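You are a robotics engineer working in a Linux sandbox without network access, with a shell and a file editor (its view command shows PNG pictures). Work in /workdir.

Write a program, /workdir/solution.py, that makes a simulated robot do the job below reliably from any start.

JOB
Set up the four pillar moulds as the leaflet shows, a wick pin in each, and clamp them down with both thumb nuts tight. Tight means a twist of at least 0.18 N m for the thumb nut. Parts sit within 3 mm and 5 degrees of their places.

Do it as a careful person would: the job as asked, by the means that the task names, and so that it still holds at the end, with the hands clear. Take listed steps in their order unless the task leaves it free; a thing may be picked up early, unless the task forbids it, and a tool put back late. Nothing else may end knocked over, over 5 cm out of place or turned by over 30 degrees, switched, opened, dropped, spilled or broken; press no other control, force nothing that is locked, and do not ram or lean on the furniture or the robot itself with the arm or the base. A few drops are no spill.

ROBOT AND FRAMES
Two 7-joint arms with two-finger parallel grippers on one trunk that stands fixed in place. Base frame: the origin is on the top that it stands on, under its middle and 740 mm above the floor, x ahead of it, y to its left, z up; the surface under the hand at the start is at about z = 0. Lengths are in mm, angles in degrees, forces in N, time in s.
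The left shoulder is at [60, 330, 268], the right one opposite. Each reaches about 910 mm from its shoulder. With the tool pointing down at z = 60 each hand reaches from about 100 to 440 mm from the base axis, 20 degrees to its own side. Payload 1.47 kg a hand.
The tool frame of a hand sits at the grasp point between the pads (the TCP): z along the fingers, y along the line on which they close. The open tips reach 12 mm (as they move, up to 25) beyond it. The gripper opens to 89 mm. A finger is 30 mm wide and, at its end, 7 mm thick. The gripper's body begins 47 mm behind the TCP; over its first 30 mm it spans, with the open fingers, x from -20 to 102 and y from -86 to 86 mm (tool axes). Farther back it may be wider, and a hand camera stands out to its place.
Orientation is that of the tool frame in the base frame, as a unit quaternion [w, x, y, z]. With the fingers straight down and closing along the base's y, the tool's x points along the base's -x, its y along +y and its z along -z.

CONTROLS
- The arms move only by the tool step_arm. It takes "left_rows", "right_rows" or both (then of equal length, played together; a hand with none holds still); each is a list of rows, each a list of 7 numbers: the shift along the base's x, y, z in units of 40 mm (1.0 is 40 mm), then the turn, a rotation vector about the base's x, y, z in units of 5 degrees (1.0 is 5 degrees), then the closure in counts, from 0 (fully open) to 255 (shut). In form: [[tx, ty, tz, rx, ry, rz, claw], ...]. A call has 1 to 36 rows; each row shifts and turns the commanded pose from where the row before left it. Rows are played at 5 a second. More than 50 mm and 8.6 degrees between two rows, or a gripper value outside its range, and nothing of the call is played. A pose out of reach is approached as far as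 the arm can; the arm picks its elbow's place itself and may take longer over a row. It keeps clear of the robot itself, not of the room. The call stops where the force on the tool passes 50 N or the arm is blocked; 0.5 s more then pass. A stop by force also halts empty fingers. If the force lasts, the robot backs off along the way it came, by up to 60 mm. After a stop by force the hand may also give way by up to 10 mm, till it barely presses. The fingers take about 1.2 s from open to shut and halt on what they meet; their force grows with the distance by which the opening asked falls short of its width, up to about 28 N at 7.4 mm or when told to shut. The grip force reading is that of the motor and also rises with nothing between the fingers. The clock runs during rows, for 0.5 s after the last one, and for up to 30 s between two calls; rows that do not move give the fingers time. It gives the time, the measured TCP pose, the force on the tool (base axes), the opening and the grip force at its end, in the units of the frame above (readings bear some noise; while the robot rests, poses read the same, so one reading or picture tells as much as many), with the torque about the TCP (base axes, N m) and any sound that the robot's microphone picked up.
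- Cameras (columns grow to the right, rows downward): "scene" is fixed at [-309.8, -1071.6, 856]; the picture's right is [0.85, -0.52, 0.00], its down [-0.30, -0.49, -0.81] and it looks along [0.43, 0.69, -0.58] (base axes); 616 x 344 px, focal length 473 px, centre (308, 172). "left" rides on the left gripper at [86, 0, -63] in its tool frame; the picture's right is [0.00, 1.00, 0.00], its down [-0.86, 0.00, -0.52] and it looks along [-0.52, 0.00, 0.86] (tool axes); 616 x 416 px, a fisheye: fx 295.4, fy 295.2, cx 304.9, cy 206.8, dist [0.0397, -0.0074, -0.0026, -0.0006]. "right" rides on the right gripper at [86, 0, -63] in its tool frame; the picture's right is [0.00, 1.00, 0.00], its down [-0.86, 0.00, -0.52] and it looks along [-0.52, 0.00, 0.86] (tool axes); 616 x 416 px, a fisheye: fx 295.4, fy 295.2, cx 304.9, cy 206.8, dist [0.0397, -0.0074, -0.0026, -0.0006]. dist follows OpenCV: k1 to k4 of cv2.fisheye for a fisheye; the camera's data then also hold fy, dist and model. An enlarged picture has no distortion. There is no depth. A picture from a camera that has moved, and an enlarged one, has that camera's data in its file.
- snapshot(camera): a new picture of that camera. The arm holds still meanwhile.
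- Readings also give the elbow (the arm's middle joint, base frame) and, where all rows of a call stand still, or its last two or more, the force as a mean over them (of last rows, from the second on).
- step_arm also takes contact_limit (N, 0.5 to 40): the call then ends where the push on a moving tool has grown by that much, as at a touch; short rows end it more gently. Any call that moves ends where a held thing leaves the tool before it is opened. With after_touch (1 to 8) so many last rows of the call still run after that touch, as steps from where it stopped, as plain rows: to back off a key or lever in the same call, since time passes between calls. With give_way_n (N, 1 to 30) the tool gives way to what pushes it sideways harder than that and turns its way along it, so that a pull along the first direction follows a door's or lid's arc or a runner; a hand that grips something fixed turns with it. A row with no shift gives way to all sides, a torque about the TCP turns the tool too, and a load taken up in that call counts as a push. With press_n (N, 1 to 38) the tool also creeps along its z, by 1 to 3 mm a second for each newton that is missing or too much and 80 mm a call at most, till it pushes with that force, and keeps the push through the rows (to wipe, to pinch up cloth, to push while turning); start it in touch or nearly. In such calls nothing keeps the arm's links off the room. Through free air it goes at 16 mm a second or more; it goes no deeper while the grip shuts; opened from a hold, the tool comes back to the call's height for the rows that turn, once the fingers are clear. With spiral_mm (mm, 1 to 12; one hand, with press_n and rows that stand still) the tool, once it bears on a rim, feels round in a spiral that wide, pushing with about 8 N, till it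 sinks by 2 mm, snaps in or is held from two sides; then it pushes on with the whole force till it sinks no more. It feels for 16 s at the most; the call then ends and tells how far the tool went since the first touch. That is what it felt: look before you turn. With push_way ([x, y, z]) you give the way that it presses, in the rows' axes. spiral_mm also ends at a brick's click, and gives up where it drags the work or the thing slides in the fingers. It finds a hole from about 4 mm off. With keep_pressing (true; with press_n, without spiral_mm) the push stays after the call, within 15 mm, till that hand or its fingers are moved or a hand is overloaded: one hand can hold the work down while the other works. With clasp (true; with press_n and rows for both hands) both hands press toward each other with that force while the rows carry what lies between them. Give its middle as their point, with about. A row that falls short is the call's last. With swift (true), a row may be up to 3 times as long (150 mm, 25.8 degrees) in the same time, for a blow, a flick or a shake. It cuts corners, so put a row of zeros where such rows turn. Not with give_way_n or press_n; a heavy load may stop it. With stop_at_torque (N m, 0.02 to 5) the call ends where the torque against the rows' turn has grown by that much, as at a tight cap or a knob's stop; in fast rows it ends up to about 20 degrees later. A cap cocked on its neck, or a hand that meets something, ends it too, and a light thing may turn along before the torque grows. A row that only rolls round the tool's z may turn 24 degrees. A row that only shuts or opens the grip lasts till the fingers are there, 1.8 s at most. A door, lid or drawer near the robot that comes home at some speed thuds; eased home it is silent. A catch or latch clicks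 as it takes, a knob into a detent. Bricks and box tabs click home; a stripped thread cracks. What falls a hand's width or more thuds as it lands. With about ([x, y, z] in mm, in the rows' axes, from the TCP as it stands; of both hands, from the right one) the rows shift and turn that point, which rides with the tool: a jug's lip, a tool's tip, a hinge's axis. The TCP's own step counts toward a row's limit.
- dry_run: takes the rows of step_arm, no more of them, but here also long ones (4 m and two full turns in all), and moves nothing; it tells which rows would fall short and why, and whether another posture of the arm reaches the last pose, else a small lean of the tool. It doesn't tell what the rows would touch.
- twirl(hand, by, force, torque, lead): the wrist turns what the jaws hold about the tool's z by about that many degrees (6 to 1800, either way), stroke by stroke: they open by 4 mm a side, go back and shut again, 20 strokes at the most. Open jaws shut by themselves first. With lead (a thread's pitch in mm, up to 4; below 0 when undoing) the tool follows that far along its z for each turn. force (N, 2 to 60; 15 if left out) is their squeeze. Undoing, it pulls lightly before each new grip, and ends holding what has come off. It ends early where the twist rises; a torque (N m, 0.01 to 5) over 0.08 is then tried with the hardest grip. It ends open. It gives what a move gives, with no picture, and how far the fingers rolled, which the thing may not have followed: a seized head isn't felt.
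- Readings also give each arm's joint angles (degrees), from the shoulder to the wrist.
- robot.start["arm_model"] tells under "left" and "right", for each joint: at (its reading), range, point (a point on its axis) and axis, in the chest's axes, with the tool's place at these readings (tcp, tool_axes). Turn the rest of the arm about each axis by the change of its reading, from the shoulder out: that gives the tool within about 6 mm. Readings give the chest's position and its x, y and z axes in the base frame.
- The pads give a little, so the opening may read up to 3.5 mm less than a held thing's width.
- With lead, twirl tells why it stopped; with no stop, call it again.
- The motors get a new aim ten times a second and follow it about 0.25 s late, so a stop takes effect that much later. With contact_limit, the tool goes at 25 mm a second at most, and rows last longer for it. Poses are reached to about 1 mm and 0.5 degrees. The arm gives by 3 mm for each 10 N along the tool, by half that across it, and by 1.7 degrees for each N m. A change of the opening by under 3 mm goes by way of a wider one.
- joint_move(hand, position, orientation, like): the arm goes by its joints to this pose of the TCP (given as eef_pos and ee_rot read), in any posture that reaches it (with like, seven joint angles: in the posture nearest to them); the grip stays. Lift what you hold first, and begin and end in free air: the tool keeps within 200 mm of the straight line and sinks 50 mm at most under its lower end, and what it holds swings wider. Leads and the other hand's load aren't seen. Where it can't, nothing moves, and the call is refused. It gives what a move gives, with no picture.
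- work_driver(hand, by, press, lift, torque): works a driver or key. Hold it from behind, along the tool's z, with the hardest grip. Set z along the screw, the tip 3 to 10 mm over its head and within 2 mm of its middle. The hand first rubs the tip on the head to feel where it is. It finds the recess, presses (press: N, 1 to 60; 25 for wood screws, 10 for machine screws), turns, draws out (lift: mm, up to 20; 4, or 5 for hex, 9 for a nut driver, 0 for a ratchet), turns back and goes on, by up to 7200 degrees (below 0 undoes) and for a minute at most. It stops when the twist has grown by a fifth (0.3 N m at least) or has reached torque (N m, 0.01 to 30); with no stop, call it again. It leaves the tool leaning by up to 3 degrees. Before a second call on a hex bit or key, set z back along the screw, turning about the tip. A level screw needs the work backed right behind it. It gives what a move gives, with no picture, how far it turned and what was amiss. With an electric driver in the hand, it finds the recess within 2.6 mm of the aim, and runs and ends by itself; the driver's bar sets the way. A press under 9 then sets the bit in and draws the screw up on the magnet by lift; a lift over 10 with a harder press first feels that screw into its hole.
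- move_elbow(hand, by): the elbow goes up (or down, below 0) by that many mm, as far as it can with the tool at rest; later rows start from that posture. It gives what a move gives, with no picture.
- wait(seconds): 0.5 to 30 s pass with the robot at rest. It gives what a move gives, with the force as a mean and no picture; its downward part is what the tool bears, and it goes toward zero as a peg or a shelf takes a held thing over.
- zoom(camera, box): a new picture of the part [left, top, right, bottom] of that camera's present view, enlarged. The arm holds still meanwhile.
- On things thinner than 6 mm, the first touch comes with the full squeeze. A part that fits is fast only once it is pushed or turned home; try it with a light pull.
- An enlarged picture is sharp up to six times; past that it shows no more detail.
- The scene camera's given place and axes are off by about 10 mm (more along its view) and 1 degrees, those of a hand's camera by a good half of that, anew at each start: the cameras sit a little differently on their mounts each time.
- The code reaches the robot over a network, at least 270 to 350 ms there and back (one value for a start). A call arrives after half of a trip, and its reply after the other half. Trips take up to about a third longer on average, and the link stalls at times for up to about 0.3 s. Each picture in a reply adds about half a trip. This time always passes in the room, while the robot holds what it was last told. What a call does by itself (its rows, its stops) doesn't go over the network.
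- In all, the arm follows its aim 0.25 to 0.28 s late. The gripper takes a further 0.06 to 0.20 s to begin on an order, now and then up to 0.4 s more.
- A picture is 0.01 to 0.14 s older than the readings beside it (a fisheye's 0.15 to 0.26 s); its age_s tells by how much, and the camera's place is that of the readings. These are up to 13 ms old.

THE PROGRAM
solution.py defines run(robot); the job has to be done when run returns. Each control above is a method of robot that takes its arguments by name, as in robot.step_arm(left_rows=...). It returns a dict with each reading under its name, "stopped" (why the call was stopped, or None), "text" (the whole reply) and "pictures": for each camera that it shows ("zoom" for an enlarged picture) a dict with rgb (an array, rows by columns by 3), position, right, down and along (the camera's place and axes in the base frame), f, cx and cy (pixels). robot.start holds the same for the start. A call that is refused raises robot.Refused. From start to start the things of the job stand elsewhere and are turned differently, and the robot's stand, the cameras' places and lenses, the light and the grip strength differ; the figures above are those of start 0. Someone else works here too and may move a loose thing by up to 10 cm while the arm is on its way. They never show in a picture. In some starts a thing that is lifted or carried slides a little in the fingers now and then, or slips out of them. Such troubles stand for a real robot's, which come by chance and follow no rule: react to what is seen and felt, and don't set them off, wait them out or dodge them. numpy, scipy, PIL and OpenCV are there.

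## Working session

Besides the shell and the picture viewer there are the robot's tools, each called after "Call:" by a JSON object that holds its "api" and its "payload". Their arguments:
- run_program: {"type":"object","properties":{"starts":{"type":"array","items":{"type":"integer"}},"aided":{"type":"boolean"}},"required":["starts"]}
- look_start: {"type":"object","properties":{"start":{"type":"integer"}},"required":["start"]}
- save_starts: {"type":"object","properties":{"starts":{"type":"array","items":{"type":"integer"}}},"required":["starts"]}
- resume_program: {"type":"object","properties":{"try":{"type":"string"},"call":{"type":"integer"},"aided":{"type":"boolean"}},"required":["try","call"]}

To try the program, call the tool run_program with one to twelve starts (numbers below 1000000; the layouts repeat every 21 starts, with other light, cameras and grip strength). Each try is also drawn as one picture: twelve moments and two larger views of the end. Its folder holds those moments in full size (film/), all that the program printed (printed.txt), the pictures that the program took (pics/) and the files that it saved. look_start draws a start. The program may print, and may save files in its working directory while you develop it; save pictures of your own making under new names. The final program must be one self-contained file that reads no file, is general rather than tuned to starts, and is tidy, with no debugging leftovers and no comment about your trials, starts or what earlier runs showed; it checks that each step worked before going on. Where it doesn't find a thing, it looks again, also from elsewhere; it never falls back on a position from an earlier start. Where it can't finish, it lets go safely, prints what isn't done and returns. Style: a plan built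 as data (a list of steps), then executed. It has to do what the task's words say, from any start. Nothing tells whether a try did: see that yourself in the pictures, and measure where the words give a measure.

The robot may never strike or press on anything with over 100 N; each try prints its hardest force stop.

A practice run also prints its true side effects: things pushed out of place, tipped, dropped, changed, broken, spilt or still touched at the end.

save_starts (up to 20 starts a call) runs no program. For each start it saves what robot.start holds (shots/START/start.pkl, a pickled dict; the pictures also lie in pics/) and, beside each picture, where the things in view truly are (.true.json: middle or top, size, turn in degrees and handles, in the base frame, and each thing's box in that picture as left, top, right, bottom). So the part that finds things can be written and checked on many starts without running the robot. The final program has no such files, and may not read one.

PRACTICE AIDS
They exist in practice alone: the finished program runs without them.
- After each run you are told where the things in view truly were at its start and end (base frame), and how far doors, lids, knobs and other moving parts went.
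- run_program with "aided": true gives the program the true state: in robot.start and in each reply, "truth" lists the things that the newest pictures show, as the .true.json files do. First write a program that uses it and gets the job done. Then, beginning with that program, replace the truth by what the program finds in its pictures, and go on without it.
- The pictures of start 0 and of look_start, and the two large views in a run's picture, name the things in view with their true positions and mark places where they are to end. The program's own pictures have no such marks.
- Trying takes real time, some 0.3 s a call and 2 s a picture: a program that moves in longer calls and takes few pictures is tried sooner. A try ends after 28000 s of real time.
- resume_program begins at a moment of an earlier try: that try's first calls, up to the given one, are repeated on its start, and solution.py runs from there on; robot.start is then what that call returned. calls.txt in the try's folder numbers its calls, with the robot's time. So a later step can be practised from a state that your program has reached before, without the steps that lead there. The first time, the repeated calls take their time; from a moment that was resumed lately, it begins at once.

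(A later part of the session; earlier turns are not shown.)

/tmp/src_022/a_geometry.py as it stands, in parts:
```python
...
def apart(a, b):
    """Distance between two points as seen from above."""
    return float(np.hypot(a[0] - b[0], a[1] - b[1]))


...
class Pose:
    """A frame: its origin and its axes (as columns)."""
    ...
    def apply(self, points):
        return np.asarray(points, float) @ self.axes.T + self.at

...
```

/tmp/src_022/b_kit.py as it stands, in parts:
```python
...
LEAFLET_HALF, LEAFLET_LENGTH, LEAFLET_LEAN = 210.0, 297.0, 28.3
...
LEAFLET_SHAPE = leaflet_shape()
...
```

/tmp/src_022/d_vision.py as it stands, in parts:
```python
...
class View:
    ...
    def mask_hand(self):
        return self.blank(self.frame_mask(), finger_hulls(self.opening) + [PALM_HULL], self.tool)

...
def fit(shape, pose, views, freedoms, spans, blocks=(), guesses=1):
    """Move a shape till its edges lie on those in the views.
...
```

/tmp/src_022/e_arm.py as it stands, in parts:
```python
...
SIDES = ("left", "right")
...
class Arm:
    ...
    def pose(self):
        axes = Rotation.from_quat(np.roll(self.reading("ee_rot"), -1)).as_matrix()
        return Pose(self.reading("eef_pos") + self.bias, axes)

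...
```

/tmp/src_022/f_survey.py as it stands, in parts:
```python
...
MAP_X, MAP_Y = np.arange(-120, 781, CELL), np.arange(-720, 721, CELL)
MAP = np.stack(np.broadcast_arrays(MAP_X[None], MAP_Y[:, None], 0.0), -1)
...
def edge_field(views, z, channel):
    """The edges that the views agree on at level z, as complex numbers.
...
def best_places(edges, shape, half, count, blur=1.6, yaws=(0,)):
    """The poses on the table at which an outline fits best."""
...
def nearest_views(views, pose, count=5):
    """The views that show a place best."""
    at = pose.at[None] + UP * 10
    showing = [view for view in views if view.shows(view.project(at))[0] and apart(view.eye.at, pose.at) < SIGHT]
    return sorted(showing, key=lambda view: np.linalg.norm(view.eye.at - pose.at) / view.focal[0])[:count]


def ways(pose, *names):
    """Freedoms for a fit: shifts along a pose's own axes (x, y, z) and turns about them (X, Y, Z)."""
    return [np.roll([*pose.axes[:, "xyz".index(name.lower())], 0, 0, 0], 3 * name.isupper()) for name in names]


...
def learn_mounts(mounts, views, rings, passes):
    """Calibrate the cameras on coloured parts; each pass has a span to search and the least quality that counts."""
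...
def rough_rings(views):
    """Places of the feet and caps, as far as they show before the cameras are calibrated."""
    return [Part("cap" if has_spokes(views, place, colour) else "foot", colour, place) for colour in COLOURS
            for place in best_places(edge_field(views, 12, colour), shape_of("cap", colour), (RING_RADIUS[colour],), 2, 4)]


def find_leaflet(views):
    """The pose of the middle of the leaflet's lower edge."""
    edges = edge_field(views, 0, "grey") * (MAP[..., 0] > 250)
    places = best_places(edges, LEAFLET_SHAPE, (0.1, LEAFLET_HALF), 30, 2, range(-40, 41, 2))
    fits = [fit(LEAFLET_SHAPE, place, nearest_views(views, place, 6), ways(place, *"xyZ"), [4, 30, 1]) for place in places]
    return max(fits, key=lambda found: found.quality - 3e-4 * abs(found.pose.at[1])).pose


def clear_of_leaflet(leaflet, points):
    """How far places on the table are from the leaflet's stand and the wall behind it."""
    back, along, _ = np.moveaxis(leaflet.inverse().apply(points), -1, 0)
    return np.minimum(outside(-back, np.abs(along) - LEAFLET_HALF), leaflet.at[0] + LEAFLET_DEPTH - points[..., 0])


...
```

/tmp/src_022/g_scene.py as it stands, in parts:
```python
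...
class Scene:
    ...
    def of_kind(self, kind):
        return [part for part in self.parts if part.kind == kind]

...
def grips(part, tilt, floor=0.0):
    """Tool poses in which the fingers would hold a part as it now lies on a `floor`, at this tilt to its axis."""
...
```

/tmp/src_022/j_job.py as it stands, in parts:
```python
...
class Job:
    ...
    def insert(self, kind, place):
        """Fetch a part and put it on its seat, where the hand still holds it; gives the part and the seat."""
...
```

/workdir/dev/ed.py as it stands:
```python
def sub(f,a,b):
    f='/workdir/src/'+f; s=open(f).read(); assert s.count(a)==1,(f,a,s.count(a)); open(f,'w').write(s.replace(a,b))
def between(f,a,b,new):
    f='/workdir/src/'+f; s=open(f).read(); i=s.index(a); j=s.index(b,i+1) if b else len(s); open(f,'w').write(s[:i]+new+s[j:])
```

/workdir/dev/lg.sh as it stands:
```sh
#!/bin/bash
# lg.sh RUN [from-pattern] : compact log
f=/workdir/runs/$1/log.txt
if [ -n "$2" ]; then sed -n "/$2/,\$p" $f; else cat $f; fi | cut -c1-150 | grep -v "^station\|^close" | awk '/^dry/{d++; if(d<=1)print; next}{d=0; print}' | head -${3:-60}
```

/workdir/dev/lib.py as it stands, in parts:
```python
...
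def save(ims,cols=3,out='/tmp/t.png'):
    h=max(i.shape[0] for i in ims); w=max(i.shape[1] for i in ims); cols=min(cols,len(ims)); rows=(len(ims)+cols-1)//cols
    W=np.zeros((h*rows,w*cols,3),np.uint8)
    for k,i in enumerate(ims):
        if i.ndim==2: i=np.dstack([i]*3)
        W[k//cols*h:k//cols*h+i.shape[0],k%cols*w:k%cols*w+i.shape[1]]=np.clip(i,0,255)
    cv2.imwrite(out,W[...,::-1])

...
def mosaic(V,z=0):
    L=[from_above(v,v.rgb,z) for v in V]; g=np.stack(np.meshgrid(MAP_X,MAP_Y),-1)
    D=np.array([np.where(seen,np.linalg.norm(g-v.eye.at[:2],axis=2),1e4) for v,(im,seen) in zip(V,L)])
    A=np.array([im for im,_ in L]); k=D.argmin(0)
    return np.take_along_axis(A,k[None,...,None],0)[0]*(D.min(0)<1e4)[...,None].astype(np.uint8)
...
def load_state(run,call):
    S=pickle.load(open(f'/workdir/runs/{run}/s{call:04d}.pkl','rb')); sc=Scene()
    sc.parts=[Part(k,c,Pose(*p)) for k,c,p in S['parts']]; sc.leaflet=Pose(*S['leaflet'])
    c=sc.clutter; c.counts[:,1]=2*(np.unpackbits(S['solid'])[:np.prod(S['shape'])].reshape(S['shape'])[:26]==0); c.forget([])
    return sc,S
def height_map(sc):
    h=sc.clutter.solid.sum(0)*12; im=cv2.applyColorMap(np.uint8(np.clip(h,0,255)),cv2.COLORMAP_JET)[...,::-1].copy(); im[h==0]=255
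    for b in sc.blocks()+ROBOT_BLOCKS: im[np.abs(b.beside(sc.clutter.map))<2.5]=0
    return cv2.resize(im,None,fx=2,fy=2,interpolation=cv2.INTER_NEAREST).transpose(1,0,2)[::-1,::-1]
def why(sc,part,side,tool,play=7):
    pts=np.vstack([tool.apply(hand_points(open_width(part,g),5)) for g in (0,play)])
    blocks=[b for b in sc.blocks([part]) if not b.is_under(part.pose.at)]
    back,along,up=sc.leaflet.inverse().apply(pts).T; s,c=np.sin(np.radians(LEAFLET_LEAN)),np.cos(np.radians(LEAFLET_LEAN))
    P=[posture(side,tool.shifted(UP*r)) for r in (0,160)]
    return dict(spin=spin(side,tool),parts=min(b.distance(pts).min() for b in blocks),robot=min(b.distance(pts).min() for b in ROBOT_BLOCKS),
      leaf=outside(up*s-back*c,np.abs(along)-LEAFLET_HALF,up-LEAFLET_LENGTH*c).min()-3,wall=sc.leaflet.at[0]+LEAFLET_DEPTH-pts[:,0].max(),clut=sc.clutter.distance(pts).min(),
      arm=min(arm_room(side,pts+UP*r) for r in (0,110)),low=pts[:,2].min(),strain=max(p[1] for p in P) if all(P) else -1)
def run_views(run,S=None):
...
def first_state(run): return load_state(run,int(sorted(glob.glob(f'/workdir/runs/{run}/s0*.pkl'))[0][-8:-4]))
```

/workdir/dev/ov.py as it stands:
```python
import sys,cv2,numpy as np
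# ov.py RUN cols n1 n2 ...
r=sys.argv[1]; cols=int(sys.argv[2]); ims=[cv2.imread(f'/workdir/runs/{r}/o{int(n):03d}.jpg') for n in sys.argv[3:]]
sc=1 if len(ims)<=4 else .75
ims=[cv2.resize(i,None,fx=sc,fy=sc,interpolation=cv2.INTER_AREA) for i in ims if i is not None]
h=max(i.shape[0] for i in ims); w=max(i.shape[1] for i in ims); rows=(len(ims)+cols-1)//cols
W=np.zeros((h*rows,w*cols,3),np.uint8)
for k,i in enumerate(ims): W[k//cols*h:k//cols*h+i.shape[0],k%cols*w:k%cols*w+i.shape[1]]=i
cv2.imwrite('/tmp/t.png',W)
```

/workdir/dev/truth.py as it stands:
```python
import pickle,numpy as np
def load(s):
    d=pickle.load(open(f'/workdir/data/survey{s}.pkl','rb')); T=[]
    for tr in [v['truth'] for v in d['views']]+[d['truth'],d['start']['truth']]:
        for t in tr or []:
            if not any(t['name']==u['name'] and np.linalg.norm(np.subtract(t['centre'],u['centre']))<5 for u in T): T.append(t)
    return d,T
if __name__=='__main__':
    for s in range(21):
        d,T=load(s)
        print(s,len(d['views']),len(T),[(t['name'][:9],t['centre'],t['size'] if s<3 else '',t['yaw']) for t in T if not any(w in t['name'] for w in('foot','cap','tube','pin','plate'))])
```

```bash
cd /workdir; dev/lg.sh 022_start44 "STEP set in the tube of the red" 50
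```

```text
STEP set in the tube of the red mould call 299 t=583
== red tube left 0.57 -70.0 0.0 593.2 [  6.  -4.  -8. 137.  -1.  47. 108.] 
see red tube [-1.02  0.39  0.  ] 0.76 [067]
grip 47.2 27.2 [ 0.11  1.02 -0.29] [-0.8  0.2  0.2] 
hold [-1.52 -0.5   0.7 ] [ 0.    0.09 -0.  ] 0.94 0.94 [068]
seat [ 0.28 -0.19  0.  ] 0.94 133 [069]
ready [0.43 0.08 0.11] [-0.03 -0.29 -0.12] 
touch [ 0.83 -1.02  7.81] [-1.3  0.7  0.6] 
press 7.71 [-3.6  2.7  7.2] 
hold [ 0.1   0.02 -0.07] [-0.    0.06 -0.  ] 0.94 0.94 [070]
seat [0.78 0.24 0.  ] 0.95 127 [071]
ready [-0.49 -0.32  0.67] [-0.16 -0.33 -0.44] 
touch [ 0.31 -0.42  7.87] [-1.3  0.8  0.2] 
press 7.57 [-2.9  1.7  6.7] 
hold [ 0.3  -0.   -0.02] [-0.    0.24 -0.  ] 0.96 0.96 [072]
seat [0.13 0.36 0.  ] 0.95 125 [073]
ready [-0.52 -0.08  0.5 ] [ 0.   -0.54  0.04] 
touch [ 0.48 -0.08  8.1 ] [-0.6 -0.6 -0.1] 
press 7.99 [-2.8 -0.3  5.7] 
hold [ 0.97  0.   -0.1 ] [-0.    0.86 -0.  ] 0.96 0.96 [074]
seat [-0.05  0.23  0.  ] 0.96 122 [075]
ready [0.61 0.05 0.21] [-0.07  0.22 -0.02] 
touch [ 0.41 -0.05  7.81] [-0.6  0.5 -0.2] 
press 7.61 [-3.5  0.1  6.3] 
TROUBLE the red tube would not go in 
hold [ 0.82  0.09 -0.06] [ 0.    0.84 -0.  ] 0.93 0.93 [076]
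stopped stopped in row 21 (left hand): the force on the tool passed its limit at 51 N (the readings are from after the stop); the commanded pose is no
short [548.26 120.74 369.49] [200. 700. 380.] [17.7  8.1  8.6 84.9 -6.1 83.6 21.2] ]] stops so far: 1, the hardest at 51 N stopped in row 21 (left han
TROUBLE the left arm did not get through (stopped in row 21 (left hand): the force on the tool passed its limit at 51 N (the readings are from after t
stopped stopped in row 7 (left hand): the force on the tool passed its limit at 50 N (the readings are from after the stop); the commanded pose is now
short [553.46 211.64 374.79] [200. 700. 380.] [12.1  1.   4.3 93.4 -6.4 79.7 17.9] 0]] stops so far: 2, the hardest at 51 N stopped in row 7 (left han
TROUBLE the left arm did not get through (stopped in row 7 (left hand): the force on the tool passed its limit at 50 N (the readings are from after th
STEP set in the tube of the red mould call 365 t=693
== red tube left 3.26 -100.0 0.0 706.6 [ 28.  40.  47.  90. -31.  64. 162.] 
see red tube [-0.43  0.5   0.  ] 0.64 [077]
grip 47.3 26.8 [-0.39  0.44  0.47] [-0.3  0.4  0.9] 
hold [-0.73 -0.77  0.85] [0.   0.35 0.  ] 0.91 0.91 [078]
seat [ 0.09 -0.1   0.  ] 0.96 119 [079]
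ready [-0.15  0.3  -0.03] [0.09 0.18 0.23] 
touch [ 0.05 -0.4   6.67] [-0.7 -0.3  0.3] 
press 6.16 [-1.9 -1.8  7.1] 
hold [-0.73  0.02 -0.06] [ 0.   -0.35  0.  ] 0.94 0.94 [080]
seat [-0.19  0.5   0.  ] 0.93 116 [081]
ready [ 0.47 -0.16 -0.48] [-0.12 -0.04  0.22] 
touch [0.07 0.34 6.62] [-0.6 -2.1 -0.2] 
press -0.09 [-0.6 -2.7  1.1] 
check [-0.23  1.39 -0.84] 0.86 0.97 [082]
STEP set in the tube of the yellow mould call 397 t=746
== yellow tube left 0.72 -250.0 0.0 755.8 [ 27. -47. -25. 168. -22.  58. -49.] 
see yellow tube [ 1.44 -0.64  0.  ] 0.83 [083]
```

```bash
cd /workdir; python3 dev/ov.py 022_start44 2 68 69 76 79; dev/lg.sh 022_start50 "STEP set in the tube of the yellow" 28; grep -h -A8 "STEP set in the tube" runs/022*/log.txt | grep "^touch\|^press" | awk '{printf "%s ", $0; if ($1=="touch") printf "\n"}' | cut -c1-100 | head -60
```

```text
STEP set in the tube of the yellow mould call 313 t=606
== yellow tube left 0.78 -90.0 0.0 613.6 [-45. -10.  33. 142.   8.  47.  72.] 
see yellow tube [-0.81  0.28  0.  ] 0.78 [071]
grip 41.3 21.2 [-0.04  0.24 -0.33] [-0.6  0.8  0.2] 
hold [-1.02 -0.51  0.32] [0.   0.04 0.  ] 0.95 0.95 [072]
seat [-0.6   0.12  0.  ] 0.88 144 [073]
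ready [-0.25  0.29  0.26] [-0.05  0.04  0.18] 
touch [0.85 0.19 7.86] [-1.   0.   0.1] 
press 7.06 [-1.6  1.1  6.3] 
hold [ 1.04 -0.01 -0.14] [ 0.   0.9 -0. ] 0.98 0.98 [074]
seat [ 0.74 -0.36  0.  ] 0.87 144 [075]
ready [-0.51 -0.33  0.51] [-0.29 -0.16  0.43] 
touch [ 0.99 -0.03  7.91] [-1.6  1.1  0.3] 
press 7.61 [-2.3  2.1  6.7] 
hold [ 0.51  0.02 -0.1 ] [-0.    0.41  0.  ] 0.97 0.97 [076]
seat [ 0.21 -0.4   0.  ] 0.84 144 [077]
ready [-0.3   0.51  0.51] [0.13 0.01 0.43] 
touch [0.1  0.41 7.41] [-0.5  0.8  1.2] 
press 7.11 [-3.   1.7  7.5] 
hold [ 0.08  0.01 -0.18] [-0.    0.05  0.  ] 0.98 0.98 [078]
seat [ 0.12 -0.05  0.  ] 0.84 144 [079]
ready [0.08 0.14 0.2 ] [ 0.23 -0.27  0.32] 
touch [-0.22 -0.66  8.  ] [-0.6  0.4 -0.1] 
press 7.28 [-1.9  1.3  5.9] 
TROUBLE the yellow tube would not go in 
hold [-0.02 -0.   -0.36] [-0.    0.07  0.  ] 1.0 1.0 [080]
STEP set in the tube of the yellow mould call 370 t=699
== yellow tube left 3.25 -170.0 0.0 706.0 [-38. -18.  42. 146.  16.  48.   3.] 
touch [ 0.56  0.78 -0.64] [-0.6  0.   1. ]  
touch [ 0.05 -0.14 -0.58] [-1.   0.3  1.2]  
touch [ 1.02  0.15 -0.58] [-0.5  0.3  0.7]  
touch [ 0.45 -0.3  -1.11] [0.4 0.8 0.4]  
touch [0.32 0.01 0.34] [-0.6  0.5  0.3]  
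touch [-0.43 -1.19 -0.33] [-1.1  1.6  0.7]  
touch [-0.35 -0.06 -0.37] [-1.5  0.   1.1]  
touch [-0.78  0.48 -0.41] [ 0.1 -0.5  1. ]  
touch [ 0.7  -0.63  8.22] [-0.1  0.7  0.2]  
press 8.02 [-2.   1.8  7.4]  touch [0.28 0.2  0.21] [0.2 0.7 0.1]  
touch [-0.38 -0.16 -0.55] [-0.7 -0.5  0.6]  
touch [-0.57 -0.18 -0.47] [-0.2 -0.5  0.7]  
touch [0.71 0.   7.69] [-1.3  1.  -0.6]  
press 2.39 [-0.4  0.4 -1.4]  touch [-0.14  0.27  7.23] [-1.3 -0.5  0.1]  
press 6.73 [-1.8  1.4  7.1]  touch [ 0.45  0.36 -0.8 ] [1.3 0.3 0.2]  
touch [ 0.66 -0.94  6.95] [ 0.3  0.1 -0.1]  
touch [ 0.83 -1.02  7.81] [-1.3  0.7  0.6]  
press 7.71 [-3.6  2.7  7.2]  touch [ 0.05 -0.4   6.67] [-0.7 -0.3  0.3]  
press 6.16 [-1.9 -1.8  7.1]  touch [ 0.36  0.04 -0.85] [ 0.  -0.2 -0.3]  
touch [ 0.75 -0.06 -0.54] [ 0.8 -1.5  1.2]  
touch [-0.43 -0.27 -0.78] [0.  0.3 0.1]  
touch [ 0.63  0.29 -0.41] [0.5 0.  0.6]  
touch [ 0.76 -0.21 -0.34] [0.2 0.9 0.5]  
touch [ 0.17 -0.22 -0.47] [-0.8  1.2  0.9]  
touch [ 0.33 -0.27  7.04] [0.  0.8 0.4]  
touch [ 1.06 -0.47  0.04] [0.2 1.1 0.2]  
touch [ 0.88 -0.05  7.81] [0.  0.3 0.3]  
press -0.59 [-2.5  0.   4.8]  touch [0.96 0.55 6.94] [-0.4  0.  -1.3]  
press -0.56 [-3.2  1.7  9.5]  touch [-0.1  -0.55  7.22] [0.  1.2 0.9]  
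press -0.68 [-0.6  1.4  2.7]  touch [-0.38  0.16  0.02] [-1.  -0.1  0.5]  
touch [ 0.46 -0.79 -0.2 ] [0.  0.6 0.4]  
touch [ 0.   -0.06 -0.33] [0.2 0.4 1.2]  
touch [ 1.29 -0.23  0.35] [ 0.1 -1.4 -0.1]  
touch [ 0.58 -0.85  8.3 ] [-0.8  0.6 -0.6]  
press 7.5 [-0.8  2.   6. ]  touch [0.85 0.19 7.86] [-1.   0.   0.1]  
press 7.06 [-1.6  1.1  6.3]  touch [ 0.19 -0.49  7.1 ] [-0.1  1.3 -0.9]  
press -0.41 [-1.2  1.2 10.4]  touch [ 1.22 -0.15  7.65] [ 0.3 -1.5  0.7]  
press 7.55 [-3.2  0.1  7.3]  touch [0.4  0.48 8.65] [0.1 0.1 1.3]  
press 0.45 [ 0.4 -0.3  1.2]  touch [-0.21  0.86 -0.44] [-1.2 -0.3  0.2]  
touch [ 0.38 -0.26  7.59] [0.5 0.2 0.3]  
press 7.19 [-1.4  0.7  6.4]  touch [ 0.45 -0.02 -0.59] [-0.6  0.3  0. ]  
touch [-0.6   0.65 -0.79] [-0.5 -0.4  0.1]  
```

View /tmp/t.png

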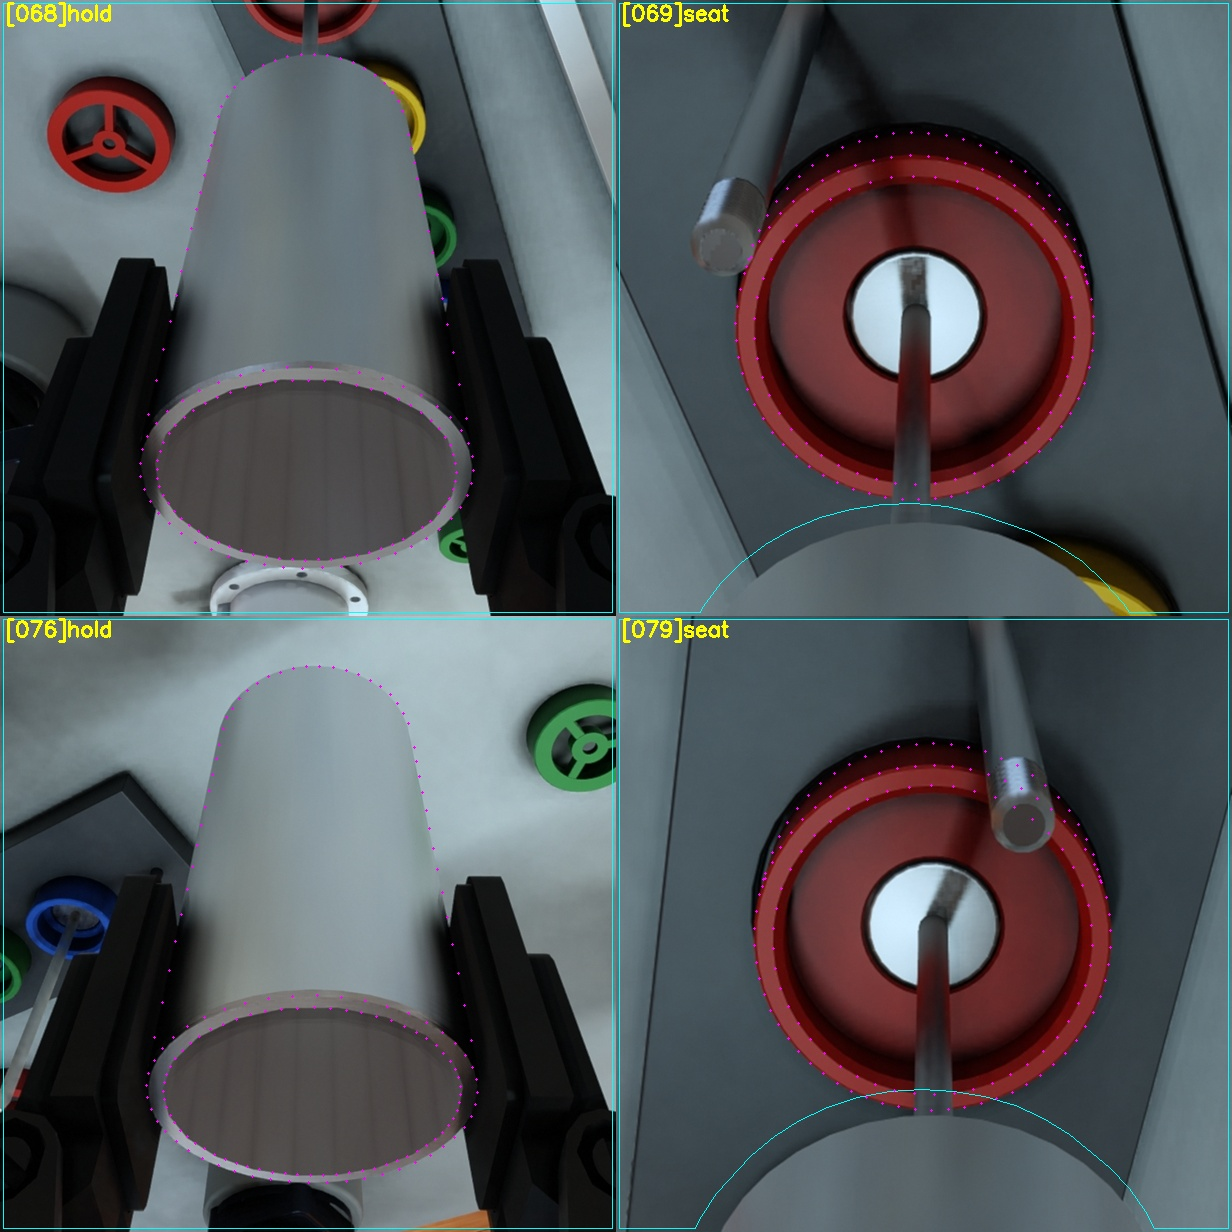

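```bash
cd /workdir; grep "^leaflet" runs/022*/log.txt; grep -n "" runs/022_start44/calls.txt | sed -n '340,364p' | cut -c1-200; ls runs/022_start44/film; python3 dev/ov.py 022_start44 3 2 4 10 12 13 16
```

```text
runs/022_start37/log.txt:leaflet [550.45  85.1    0.  ] 1.63 
runs/022_start38/log.txt:leaflet [553.29  75.37   0.  ] 0.25 
runs/022_start39/log.txt:leaflet [548.29  74.42   0.  ] 0.34 
runs/022_start40/log.txt:leaflet [545.7   -8.41   0.  ] -0.53 
runs/022_start41/log.txt:leaflet [748.55 290.2    0.  ] 0.01 
runs/022_start43/log.txt:leaflet [549.98  72.8    0.  ] 0.23 
runs/022_start44/log.txt:leaflet [ 646.53 -280.27    0.  ] 0.36 
runs/022_start46/log.txt:leaflet [498.73  26.06   0.  ] 0.07 
runs/022_start47/log.txt:leaflet [500.93 139.93   0.  ] 1.7 
runs/022_start48/log.txt:leaflet [550.2  115.08   0.  ] 1.22 
runs/022_start50/log.txt:leaflet [556.92   3.41   0.  ] -0.81 
runs/022_start54/log.txt:leaflet [549.56  74.66   0.  ] 0.29 
340:340 647.8 s step_arm
341:341 648.9 s step_arm
342:342 649.9 s step_arm
343:343 651.9 s step_arm
344:344 653.5 s step_arm
345:345 654.9 s step_arm
346:346 656.4 s step_arm
347:347 657.0 s dry_run
348:348 662.4 s step_arm
349:349 662.7 s zoom
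350:350 665.2 s step_arm
351:351 666.3 s step_arm
352:352 667.3 s step_arm
353:353 668.3 s step_arm
354:354 672.3 s step_arm
355:355 673.5 s step_arm
356:356 675.1 s step_arm
357:357 675.7 s dry_run
358:358 680.7 s step_arm
359:359 681.0 s dry_run
360:360 683.1 s step_arm
361:361 683.4 s dry_run
362:362 689.3 s step_arm
363:363 690.3 s step_arm
364:364 691.3 s step_arm
00_0s.png
01_48s.png
02_84s.png
03_190s.png
04_303s.png
05_419s.png
06_648s.png
07_846s.png
08_1047s.png
09_1303s.png
10_1537s.png
11_1861s.png
```

View /workdir/runs/022_start44/film.png

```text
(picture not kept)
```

```bash
cd /workdir; cat > /tmp/t1.py <<'EOF'
exec(open('/workdir/dev/lib.py').read())
ims=[]
for run in ('022_start44','022_start41'):
    sc,S=first_state(run)
    views,M=run_views(run,S)
    edges = edge_field(views, 0, "grey") * (MAP[..., 0] > 250)
    places = best_places(edges, LEAFLET_SHAPE, (0.1, LEAFLET_HALF), 30, 2, range(-40, 41, 2))
    fits = [fit(LEAFLET_SHAPE, place, nearest_views(views, place, 6), ways(place, *"xyZ"), [4, 30, 1]) for place in places]
    for k,f in sorted(enumerate(fits),key=lambda f:-f[1].quality)[:6]: print(k,places[k].at,f.pose.at,round(f.pose.yaw,1),round(f.quality,2),f.points)
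    im=mosaic(views).copy()
    for p in places:
        a,b=[((p.apply([0,s*210,0])[:2]-[MAP_X[0],MAP_Y[0]])/2).astype(int) for s in(-1,1)]; cv2.line(im,tuple(map(int,a)),tuple(map(int,b)),(255,0,255),1)
    ims+=[mosaic(views),im]
save(ims,4)
EOF
python3 /tmp/t1.py
```

```text
10 [454. -14.   0.] [454.23   5.18   0.  ] -0.3 0.75 383
23 [ 652. -338.    0.] [ 646.66 -321.53    0.  ] 0.5 0.57 176
16 [ 652. -544.    0.] [ 648.84 -564.6     0.  ] 0.5 0.5 119
4 [ 650. -510.    0.] [ 648.56 -532.73    0.  ] 0.5 0.5 120
26 [456. 116.   0.] [454.75 115.98   0.  ] -0.2 0.48 432
28 [ 652. -578.    0.] [ 648.97 -605.41    0.  ] 0.5 0.47 114
0 [750. 366.   0.] [748.12 385.49   0.  ] 0.1 0.66 122
1 [752. 322.   0.] [748.13 307.96   0.  ] 0.1 0.66 123
9 [754. 492.   0.] [751.44 483.39   0.  ] -1.3 0.66 47
3 [748. 400.   0.] [748.06 402.08   0.  ] 0.1 0.65 124
5 [754. 254.   0.] [748.29 250.48   0.  ] 0.1 0.65 133
29 [ 754. -540.    0.] [ 749.16 -558.72    0.  ] 0.4 0.64 48
```

View /tmp/t.png

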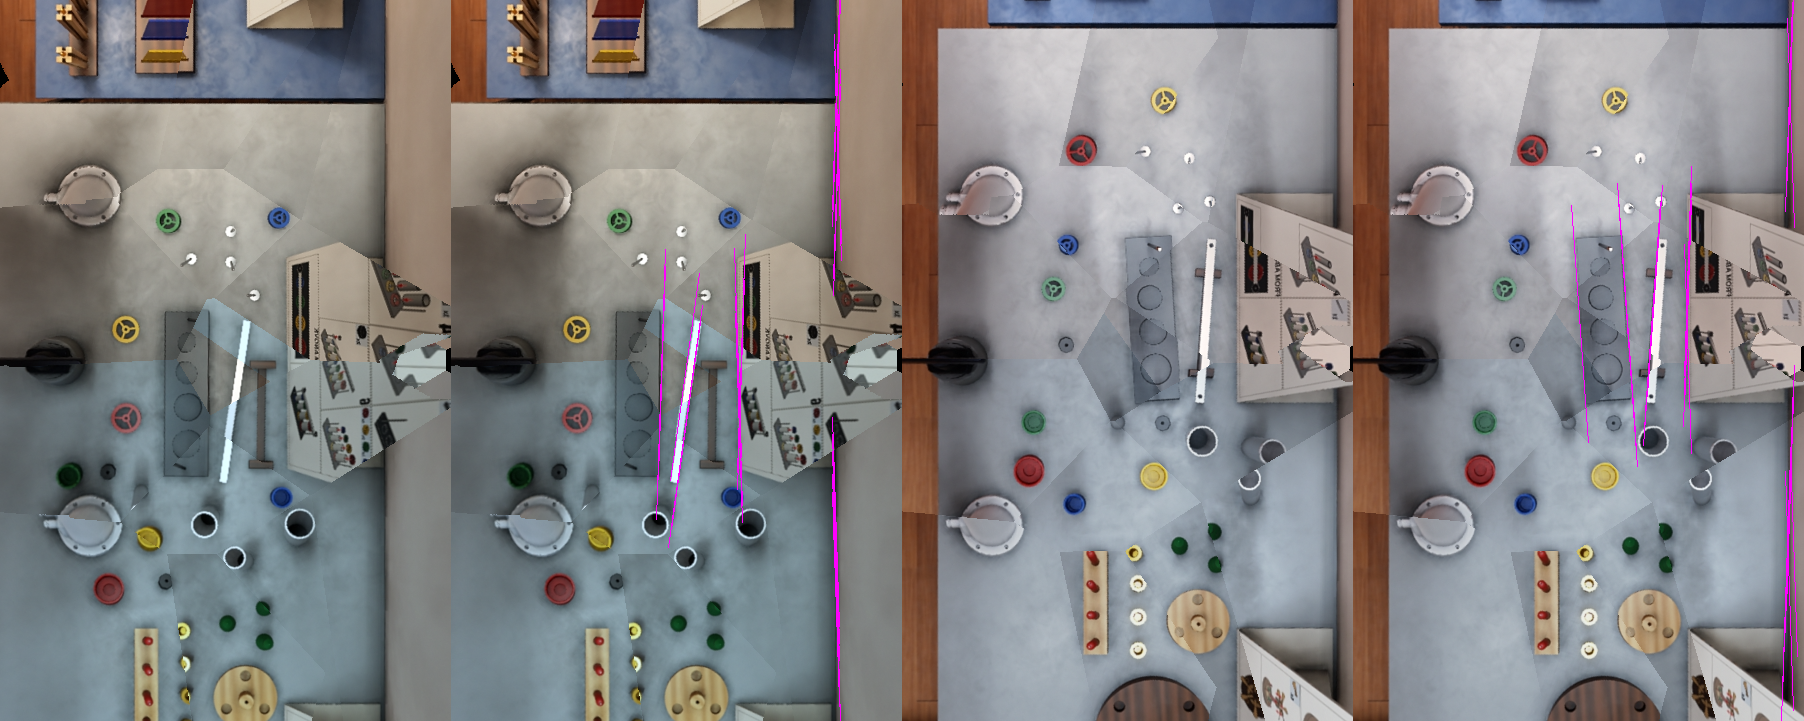

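```bash
cd /workdir; cat > /tmp/e1.py <<'EOF'
import sys; sys.path.insert(0,'dev')
from ed import *
between('f_survey.py','def find_leaflet','def clear_of_leaflet','''def find_leaflet(views):
    """The pose of the middle of the leaflet's lower edge: the one on which most of its outline is found."""
    edges = edge_field(views, 0, "grey") * (MAP[..., 0] > 250) * (np.abs(MAP[..., 1]) < 330)
    places = [line @ Pose([0, along, 0]) for along in (-100, -50, 0, 50, 100)
              for line in best_places(edges, LEAFLET_SHAPE, (0.1, LEAFLET_HALF), 12, 2, range(-20, 21, 2))]
    fits = [fit(LEAFLET_SHAPE, place, nearest_views(views, place, 6), ways(place, *"xyZ"), [4, 30, 1]) for place in places]
    return max(fits, key=lambda found: found.quality ** 2 * found.points).pose


''')
sub('f_survey.py','''    places = [line @ Pose([0, along, 0]) for along in (-100, -50, 0, 50, 100)
              for line in best_places(edges, LEAFLET_SHAPE, (0.1, LEAFLET_HALF), 12, 2, range(-20, 21, 2))]
''','''    lines = best_places(edges, LEAFLET_SHAPE, (0.1, LEAFLET_HALF), 12, 2, range(-20, 21, 2))
    places = [line @ Pose([0, along, 0]) for line in lines for along in (-100, -50, 0, 50, 100)]
''')
EOF
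python3 /tmp/e1.py
cat >> dev/lib.py <<'EOF'
def rough_views(run):
    """station views with the mounts as they are after the first calibration (cached)"""
    views,M=run_views(run); f=f'/workdir/data/rough_{run}.pkl'
    if not os.path.exists(f):
        learn_mounts(list(M.values()), views, rough_rings(views), ((16, 0.3), (6, 0.5), (3, 0.7))); pickle.dump({k:m.error for k,m in M.items()},open(f,'wb'))
    for k,e in pickle.load(open(f,'rb')).items(): M[k].error=e
    for v in views: v.open_pixels=v.mask_hand()
    return views
EOF
cat > /tmp/t1.py <<'EOF'
exec(open('/workdir/dev/lib.py').read())
for run in sorted(os.path.basename(r) for r in glob.glob('/workdir/runs/02[02]_*'))[int(sys.argv[1])::2]:
    views=rough_views(run); t=time.time()
    edges = edge_field(views, 0, "grey") * (MAP[..., 0] > 250) * (np.abs(MAP[..., 1]) < 330)
    lines = best_places(edges, LEAFLET_SHAPE, (0.1, LEAFLET_HALF), 12, 2, range(-20, 21, 2))
    places = [line @ Pose([0, along, 0]) for line in lines for along in (-100, -50, 0, 50, 100)]
    fits = [fit(LEAFLET_SHAPE, place, nearest_views(views, place, 6), ways(place, *"xyZ"), [4, 30, 1]) for place in places]
    sc=lambda f:f.quality**2*f.points
    b=max(fits,key=sc); o=max([f for f in fits if abs(f.pose.at[0]-b.pose.at[0])>15],key=sc); o2=max([f for f in fits if apart(f.pose.at,b.pose.at)>15],key=sc)
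    print(run,b.pose.at[:2].round(),round(b.pose.yaw,1),round(b.quality,2),round(sc(b)),'| other x',round(sc(o)),'other',round(sc(o2)),'line',min(k for k,f in enumerate(fits) if apart(f.pose.at,b.pose.at)<5)//5,round(time.time()-t),flush=True)
EOF
(python3 /tmp/t1.py 0 > /tmp/a.txt & python3 /tmp/t1.py 1 > /tmp/b.txt; wait); sort /tmp/a.txt /tmp/b.txt
```

```text
020_start1 [550.  72.] 0.3 0.76 196 | other x 56 other 93 line 2 9
020_start24 [548.  24.] 0.3 0.86 222 | other x 52 other 108 line 0 8
020_start25 [498.  27.] -0.0 0.86 246 | other x 53 other 122 line 0 8
020_start26 [503. 138.] 1.9 0.67 163 | other x 58 other 76 line 0 9
020_start27 [549. 114.] 1.3 0.77 205 | other x 40 other 79 line 0 7
020_start29 [558.   1.] -0.8 0.86 228 | other x 38 other 92 line 0 7
020_start30 [500.  75.] 0.2 0.69 189 | other x 64 other 83 line 0 8
020_start32 [511. -30.] -0.0 0.86 253 | other x 40 other 144 line 0 8
020_start33 [548.  74.] 0.3 0.76 205 | other x 63 other 115 line 0 8
020_start34 [506. 144.] 1.6 0.7 181 | other x 59 other 104 line 0 8
020_start35 [495. 125.] 0.9 0.68 185 | other x 52 other 95 line 0 11
020_start42 [ 496. -174.] 0.1 0.73 176 | other x 62 other 74 line 2 10
022_start37 [550.  85.] 1.6 0.76 204 | other x 74 other 118 line 0 7
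022_start38 [553.  75.] 0.3 0.77 201 | other x 66 other 112 line 5 7
022_start39 [548.  74.] 0.3 0.74 183 | other x 64 other 97 line 2 8
022_start40 [546.  -9.] -0.5 0.88 261 | other x 53 other 133 line 0 9
022_start41 [ 550. -125.] 0.0 0.78 209 | other x 53 other 80 line 0 7
022_start43 [550.  73.] 0.2 0.85 210 | other x 51 other 120 line 0 8
022_start44 [454.   5.] -0.3 0.74 210 | other x 56 other 116 line 6 9
022_start46 [499.  26.] 0.1 0.82 241 | other x 58 other 103 line 0 7
022_start47 [501. 140.] 1.7 0.72 194 | other x 59 other 92 line 0 8
022_start48 [550. 115.] 1.2 0.74 184 | other x 47 other 94 line 0 7
022_start50 [556.   2.] -0.5 0.86 235 | other x 33 other 95 line 0 8
022_start54 [549.  75.] 0.2 0.75 199 | other x 50 other 94 line 0 8
```

```bash
cd /workdir; sed -i 's/(0.1, LEAFLET_HALF), 12, 2, range/(0.1, LEAFLET_HALF), 16, 2, range/' src/f_survey.py; dev/lg.sh 022_start44 "STEP set in the bar" 50 | awk '/^study/{s++; if(s%4!=1)next}1'; echo; dev/lg.sh 022_start46 "STEP set in the bar" 9| awk '/^study/{s++; if(s%4!=1)next}1'; echo;  dev/lg.sh 022_start48 "STEP set in the bar" 60| awk '/^study/{s++; if(s%4!=1)next}1'
```

```text
STEP set in the bar call 570 t=1002
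stud [-0.79  0.58  0.  ] 0.99 [115]
stud [-0.75  0.31  0.  ] 1.0 [116]
study [342.12  82.25   7.23] 98.33 92.03 [0.62, 0.41, 0.42, 0.39, 0.74, 0.47, 0.39, 0.4] [117]
== bar left 14.83 -81.67 10.0 1062.1 [-20.  -6.  64. 136.  -0.  55. 141.] 
see bar [0.04 0.   1.06] 0.69 [121]
see bar [ -0.48  -0.04 -13.63] 0.51 [122]
TROUBLE the bar is not where it was 
found bar [341.95  82.62   8.72] 90.0 0.87 
again bar ['bar'] [] 
STEP set in the bar call 624 t=1109
stud [-0.04 -0.3   0.  ] 1.0 [127]
stud [-0.06  0.07  0.  ] 1.0 [128]
study [342.1   82.08   8.16] 98.3 91.27 [0.63, 0.4, 0.4, 0.36, 0.79, 0.47, 0.44, 0.4] [129]
== bar left 12.18 -261.7 10.0 1181.3 [ -1.  -3.  45. 135.  -5.  56. -35.] 
see bar [-0.01 -0.   -0.23] 0.83 [133]
see bar [0.11 0.   4.76] 0.49 [134]
TROUBLE the bar is not where it was 
found bar [341.95  82.36   7.98] 90.0 0.87 
again bar ['bar'] [] 
STEP set in the bar call 671 t=1220
stud [ 0.1  -0.16  0.  ] 0.99 [139]
stud [0.06 0.33 0.  ] 1.0 [140]
study [342.09  82.29   8.3 ] 98.32 91.37 [0.64, 0.41, 0.38, 0.39, 0.76, 0.47, 0.42, 0.39] [141]
== bar left 12.29 -81.68 10.0 1294.6 [-44. -36.  83. 134.  32.  63. 115.] 
see bar [-0.  -0.  -0.1] 0.6 [145]
see bar [ -0.31  -0.03 -13.12] 0.5 [146]
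TROUBLE the bar is not where it was 
park ('left', array([-39. , -37.2,  73.1, 129.6,  28.8,  71.9, 114.8])) 
found bar [341.93  82.35   8.24] 90.0 0.88 
again bar ['bar'] [] 
STEP set in the bar call 724 t=1343
stud [0.05 0.06 0.  ] 0.96 [151]
stud [-0.06  0.09  0.  ] 1.0 [152]
study [342.09  82.53   8.89] 98.29 89.6 [0.63, 0.41, 0.39, 0.38, 0.76, 0.47, 0.44, 0.41] [153]
== bar left 12.36 -81.71 10.0 1415.1 [-42. -33.  82. 135.  29.  61. 118.] 
see bar [ 0.01  0.   -1.24] 0.72 [157]
see bar [-0.04 -0.    6.02] 0.54 [158]

STEP set in the bar call 458 t=829
stud [-0.61  0.42  0.  ] 1.0 [101]
stud [-0.75  0.2   0.  ] 1.0 [102]
park ('left', array([-48.8, -42.6,  90.7, 110. ,  44.7,  75.2,  97.5])) 
study [426.32  87.98   8.11] 104.03 2.69 [0.6, 0.55, 0.98, 0.4, 0.45, 0.38, 0.37, 0.37] [103]
TROUBLE the fingers cannot get at the bar 

STEP set in the bar call 565 t=1006
park ('left', array([-72.9,  23.9, 113.6, 136.3, -25.9,  56.7, -27.8])) 
stud [-0.6   0.25  0.  ] 0.98 [107]
stud [-0.14 -0.12  0.  ] 1.0 [108]
park ('left', array([-41.6, -32.5,  76.2, 126. ,  34.8,  66.7,  86.9])) 
study [490.74 146.66  13.74] 89.49 0.07 [0.51, 0.96, 0.54, 0.56, 0.4, 0.49, 0.35, 0.31] [109]
== bar right 3.85 -90.51 0.0 1087.7 [ 27.  43.  31.  78. -22.  66. -30.] 
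see bar [-0.48  0.   -0.  ] 0.93 [113]
see bar [-0.37  0.   -0.  ] 0.98 [114]
grip 16.0 28.2 [ 0.09 -0.66 -0.59] [ 0.4  0.1 -0.1] 
hold [ 0.54 -0.46 -3.41] [-0.    2.02 -0.  ] 0.68 0.68 [115]
TROUBLE the bar has slid too far in the fingers 
hold [-1.29 -0.35  3.49] [ 0.   -6.82 -0.  ] 0.61 0.75 [116]
short [240.38 267.69 111.92] [239.2  267.77  57.42] [ 52.5  39.9  27.8  84.3 -19.5  61.   34.6]  arm; short by 15.0 mm and 1.0 degrees) right joints a
TROUBLE the right arm did not get through (None) 
dry 10 right hand would fall short: row 1, 2, 3, 4, 5, 6, 7, 8, 9, 10 (row 1: the arm would meet the other arm; short by 81.0 mm and 0.0 degrees; anot
TROUBLE there is no place to put the bar down 
dry 10 right hand would fall short: row 1, 2, 3, 4, 5, 6, 7, 8, 9, 10 (row 1: the arm would meet the other arm; short by 80.0 mm and 0.0 degrees; anot
TROUBLE there is no place to put the bar down 
dry 10 right hand would fall short: row 1, 2, 3, 4, 5, 6, 7, 8, 9, 10 (row 1: the arm would meet the other arm; short by 80.0 mm and 0.0 degrees; anot
TROUBLE there is no place to put the bar down 
dry 10 right hand would fall short: row 1, 2, 3, 4, 5, 6, 7, 8, 9, 10 (row 1: the arm would meet the other arm; short by 80.0 mm and 0.0 degrees; anot
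TROUBLE there is no place to put the bar down 
```

```bash
cd /workdir; python3 - <<'EOF'
import cv2,numpy as np
L=[('022_start44',121),('022_start44',122),('022_start48',114),('022_start48',115),('022_start48',116),('022_start46',103)]
ims=[cv2.resize(cv2.imread(f'/workdir/runs/{r}/o{n:03d}.jpg'),(616,416)) for r,n in L]
cv2.imwrite('/tmp/t.png',np.vstack([np.hstack(ims[:3]),np.hstack(ims[3:])]))
EOF
cat > /tmp/t1.py <<'EOF'
exec(open('/workdir/dev/lib.py').read())
f=sorted(glob.glob('/workdir/runs/022_start46/s0*.pkl'))[-1]
sc,S=load_state('022_start46',int(f[-8:-4])); bar=sc.of_kind('bar')[0]; print(bar.pose.at,bar.pose.yaw,bar.pose.lean)
for tilt in (0,-20,20):
  for tool in grips(bar,tilt):
    for side in SIDES: print(tilt,side,{k:round(float(v)) for k,v in why(sc,bar,side,tool).items()})
cv2.imwrite('/tmp/h.png',height_map(sc)[...,::-1])
EOF
python3 /tmp/t1.py
```

```text
[426.5   88.06   8.28] 104.018288526985 2.882540938408568
0 left {'spin': 137, 'parts': 18, 'robot': 313, 'leaf': 41, 'wall': 202, 'clut': 1, 'arm': 292, 'low': 11, 'strain': 10}
0 right {'spin': 55, 'parts': 18, 'robot': 313, 'leaf': 41, 'wall': 202, 'clut': 1, 'arm': 247, 'low': 11, 'strain': 7}
0 left {'spin': 317, 'parts': 18, 'robot': 308, 'leaf': 41, 'wall': 202, 'clut': 0, 'arm': 278, 'low': 11, 'strain': 10}
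0 right {'spin': 235, 'parts': 18, 'robot': 308, 'leaf': 41, 'wall': 202, 'clut': 0, 'arm': 233, 'low': 11, 'strain': 7}
-20 left {'spin': 138, 'parts': 32, 'robot': 314, 'leaf': 35, 'wall': 185, 'clut': 2, 'arm': 320, 'low': 11, 'strain': 20}
-20 right {'spin': 56, 'parts': 32, 'robot': 314, 'leaf': 35, 'wall': 185, 'clut': 2, 'arm': 283, 'low': 11, 'strain': 36}
-20 left {'spin': 317, 'parts': 12, 'robot': 260, 'leaf': 47, 'wall': 208, 'clut': 0, 'arm': 228, 'low': 11, 'strain': 58}
-20 right {'spin': 235, 'parts': 12, 'robot': 260, 'leaf': 47, 'wall': 208, 'clut': 0, 'arm': 183, 'low': 11, 'strain': 18}
20 left {'spin': 137, 'parts': 12, 'robot': 258, 'leaf': 47, 'wall': 208, 'clut': 1, 'arm': 226, 'low': 11, 'strain': 58}
20 right {'spin': 55, 'parts': 12, 'robot': 258, 'leaf': 47, 'wall': 208, 'clut': 1, 'arm': 181, 'low': 11, 'strain': 18}
20 left {'spin': 318, 'parts': 32, 'robot': 314, 'leaf': 35, 'wall': 184, 'clut': 1, 'arm': 302, 'low': 11, 'strain': 20}
20 right {'spin': 236, 'parts': 32, 'robot': 314, 'leaf': 35, 'wall': 184, 'clut': 1, 'arm': 257, 'low': 11, 'strain': 36}
```

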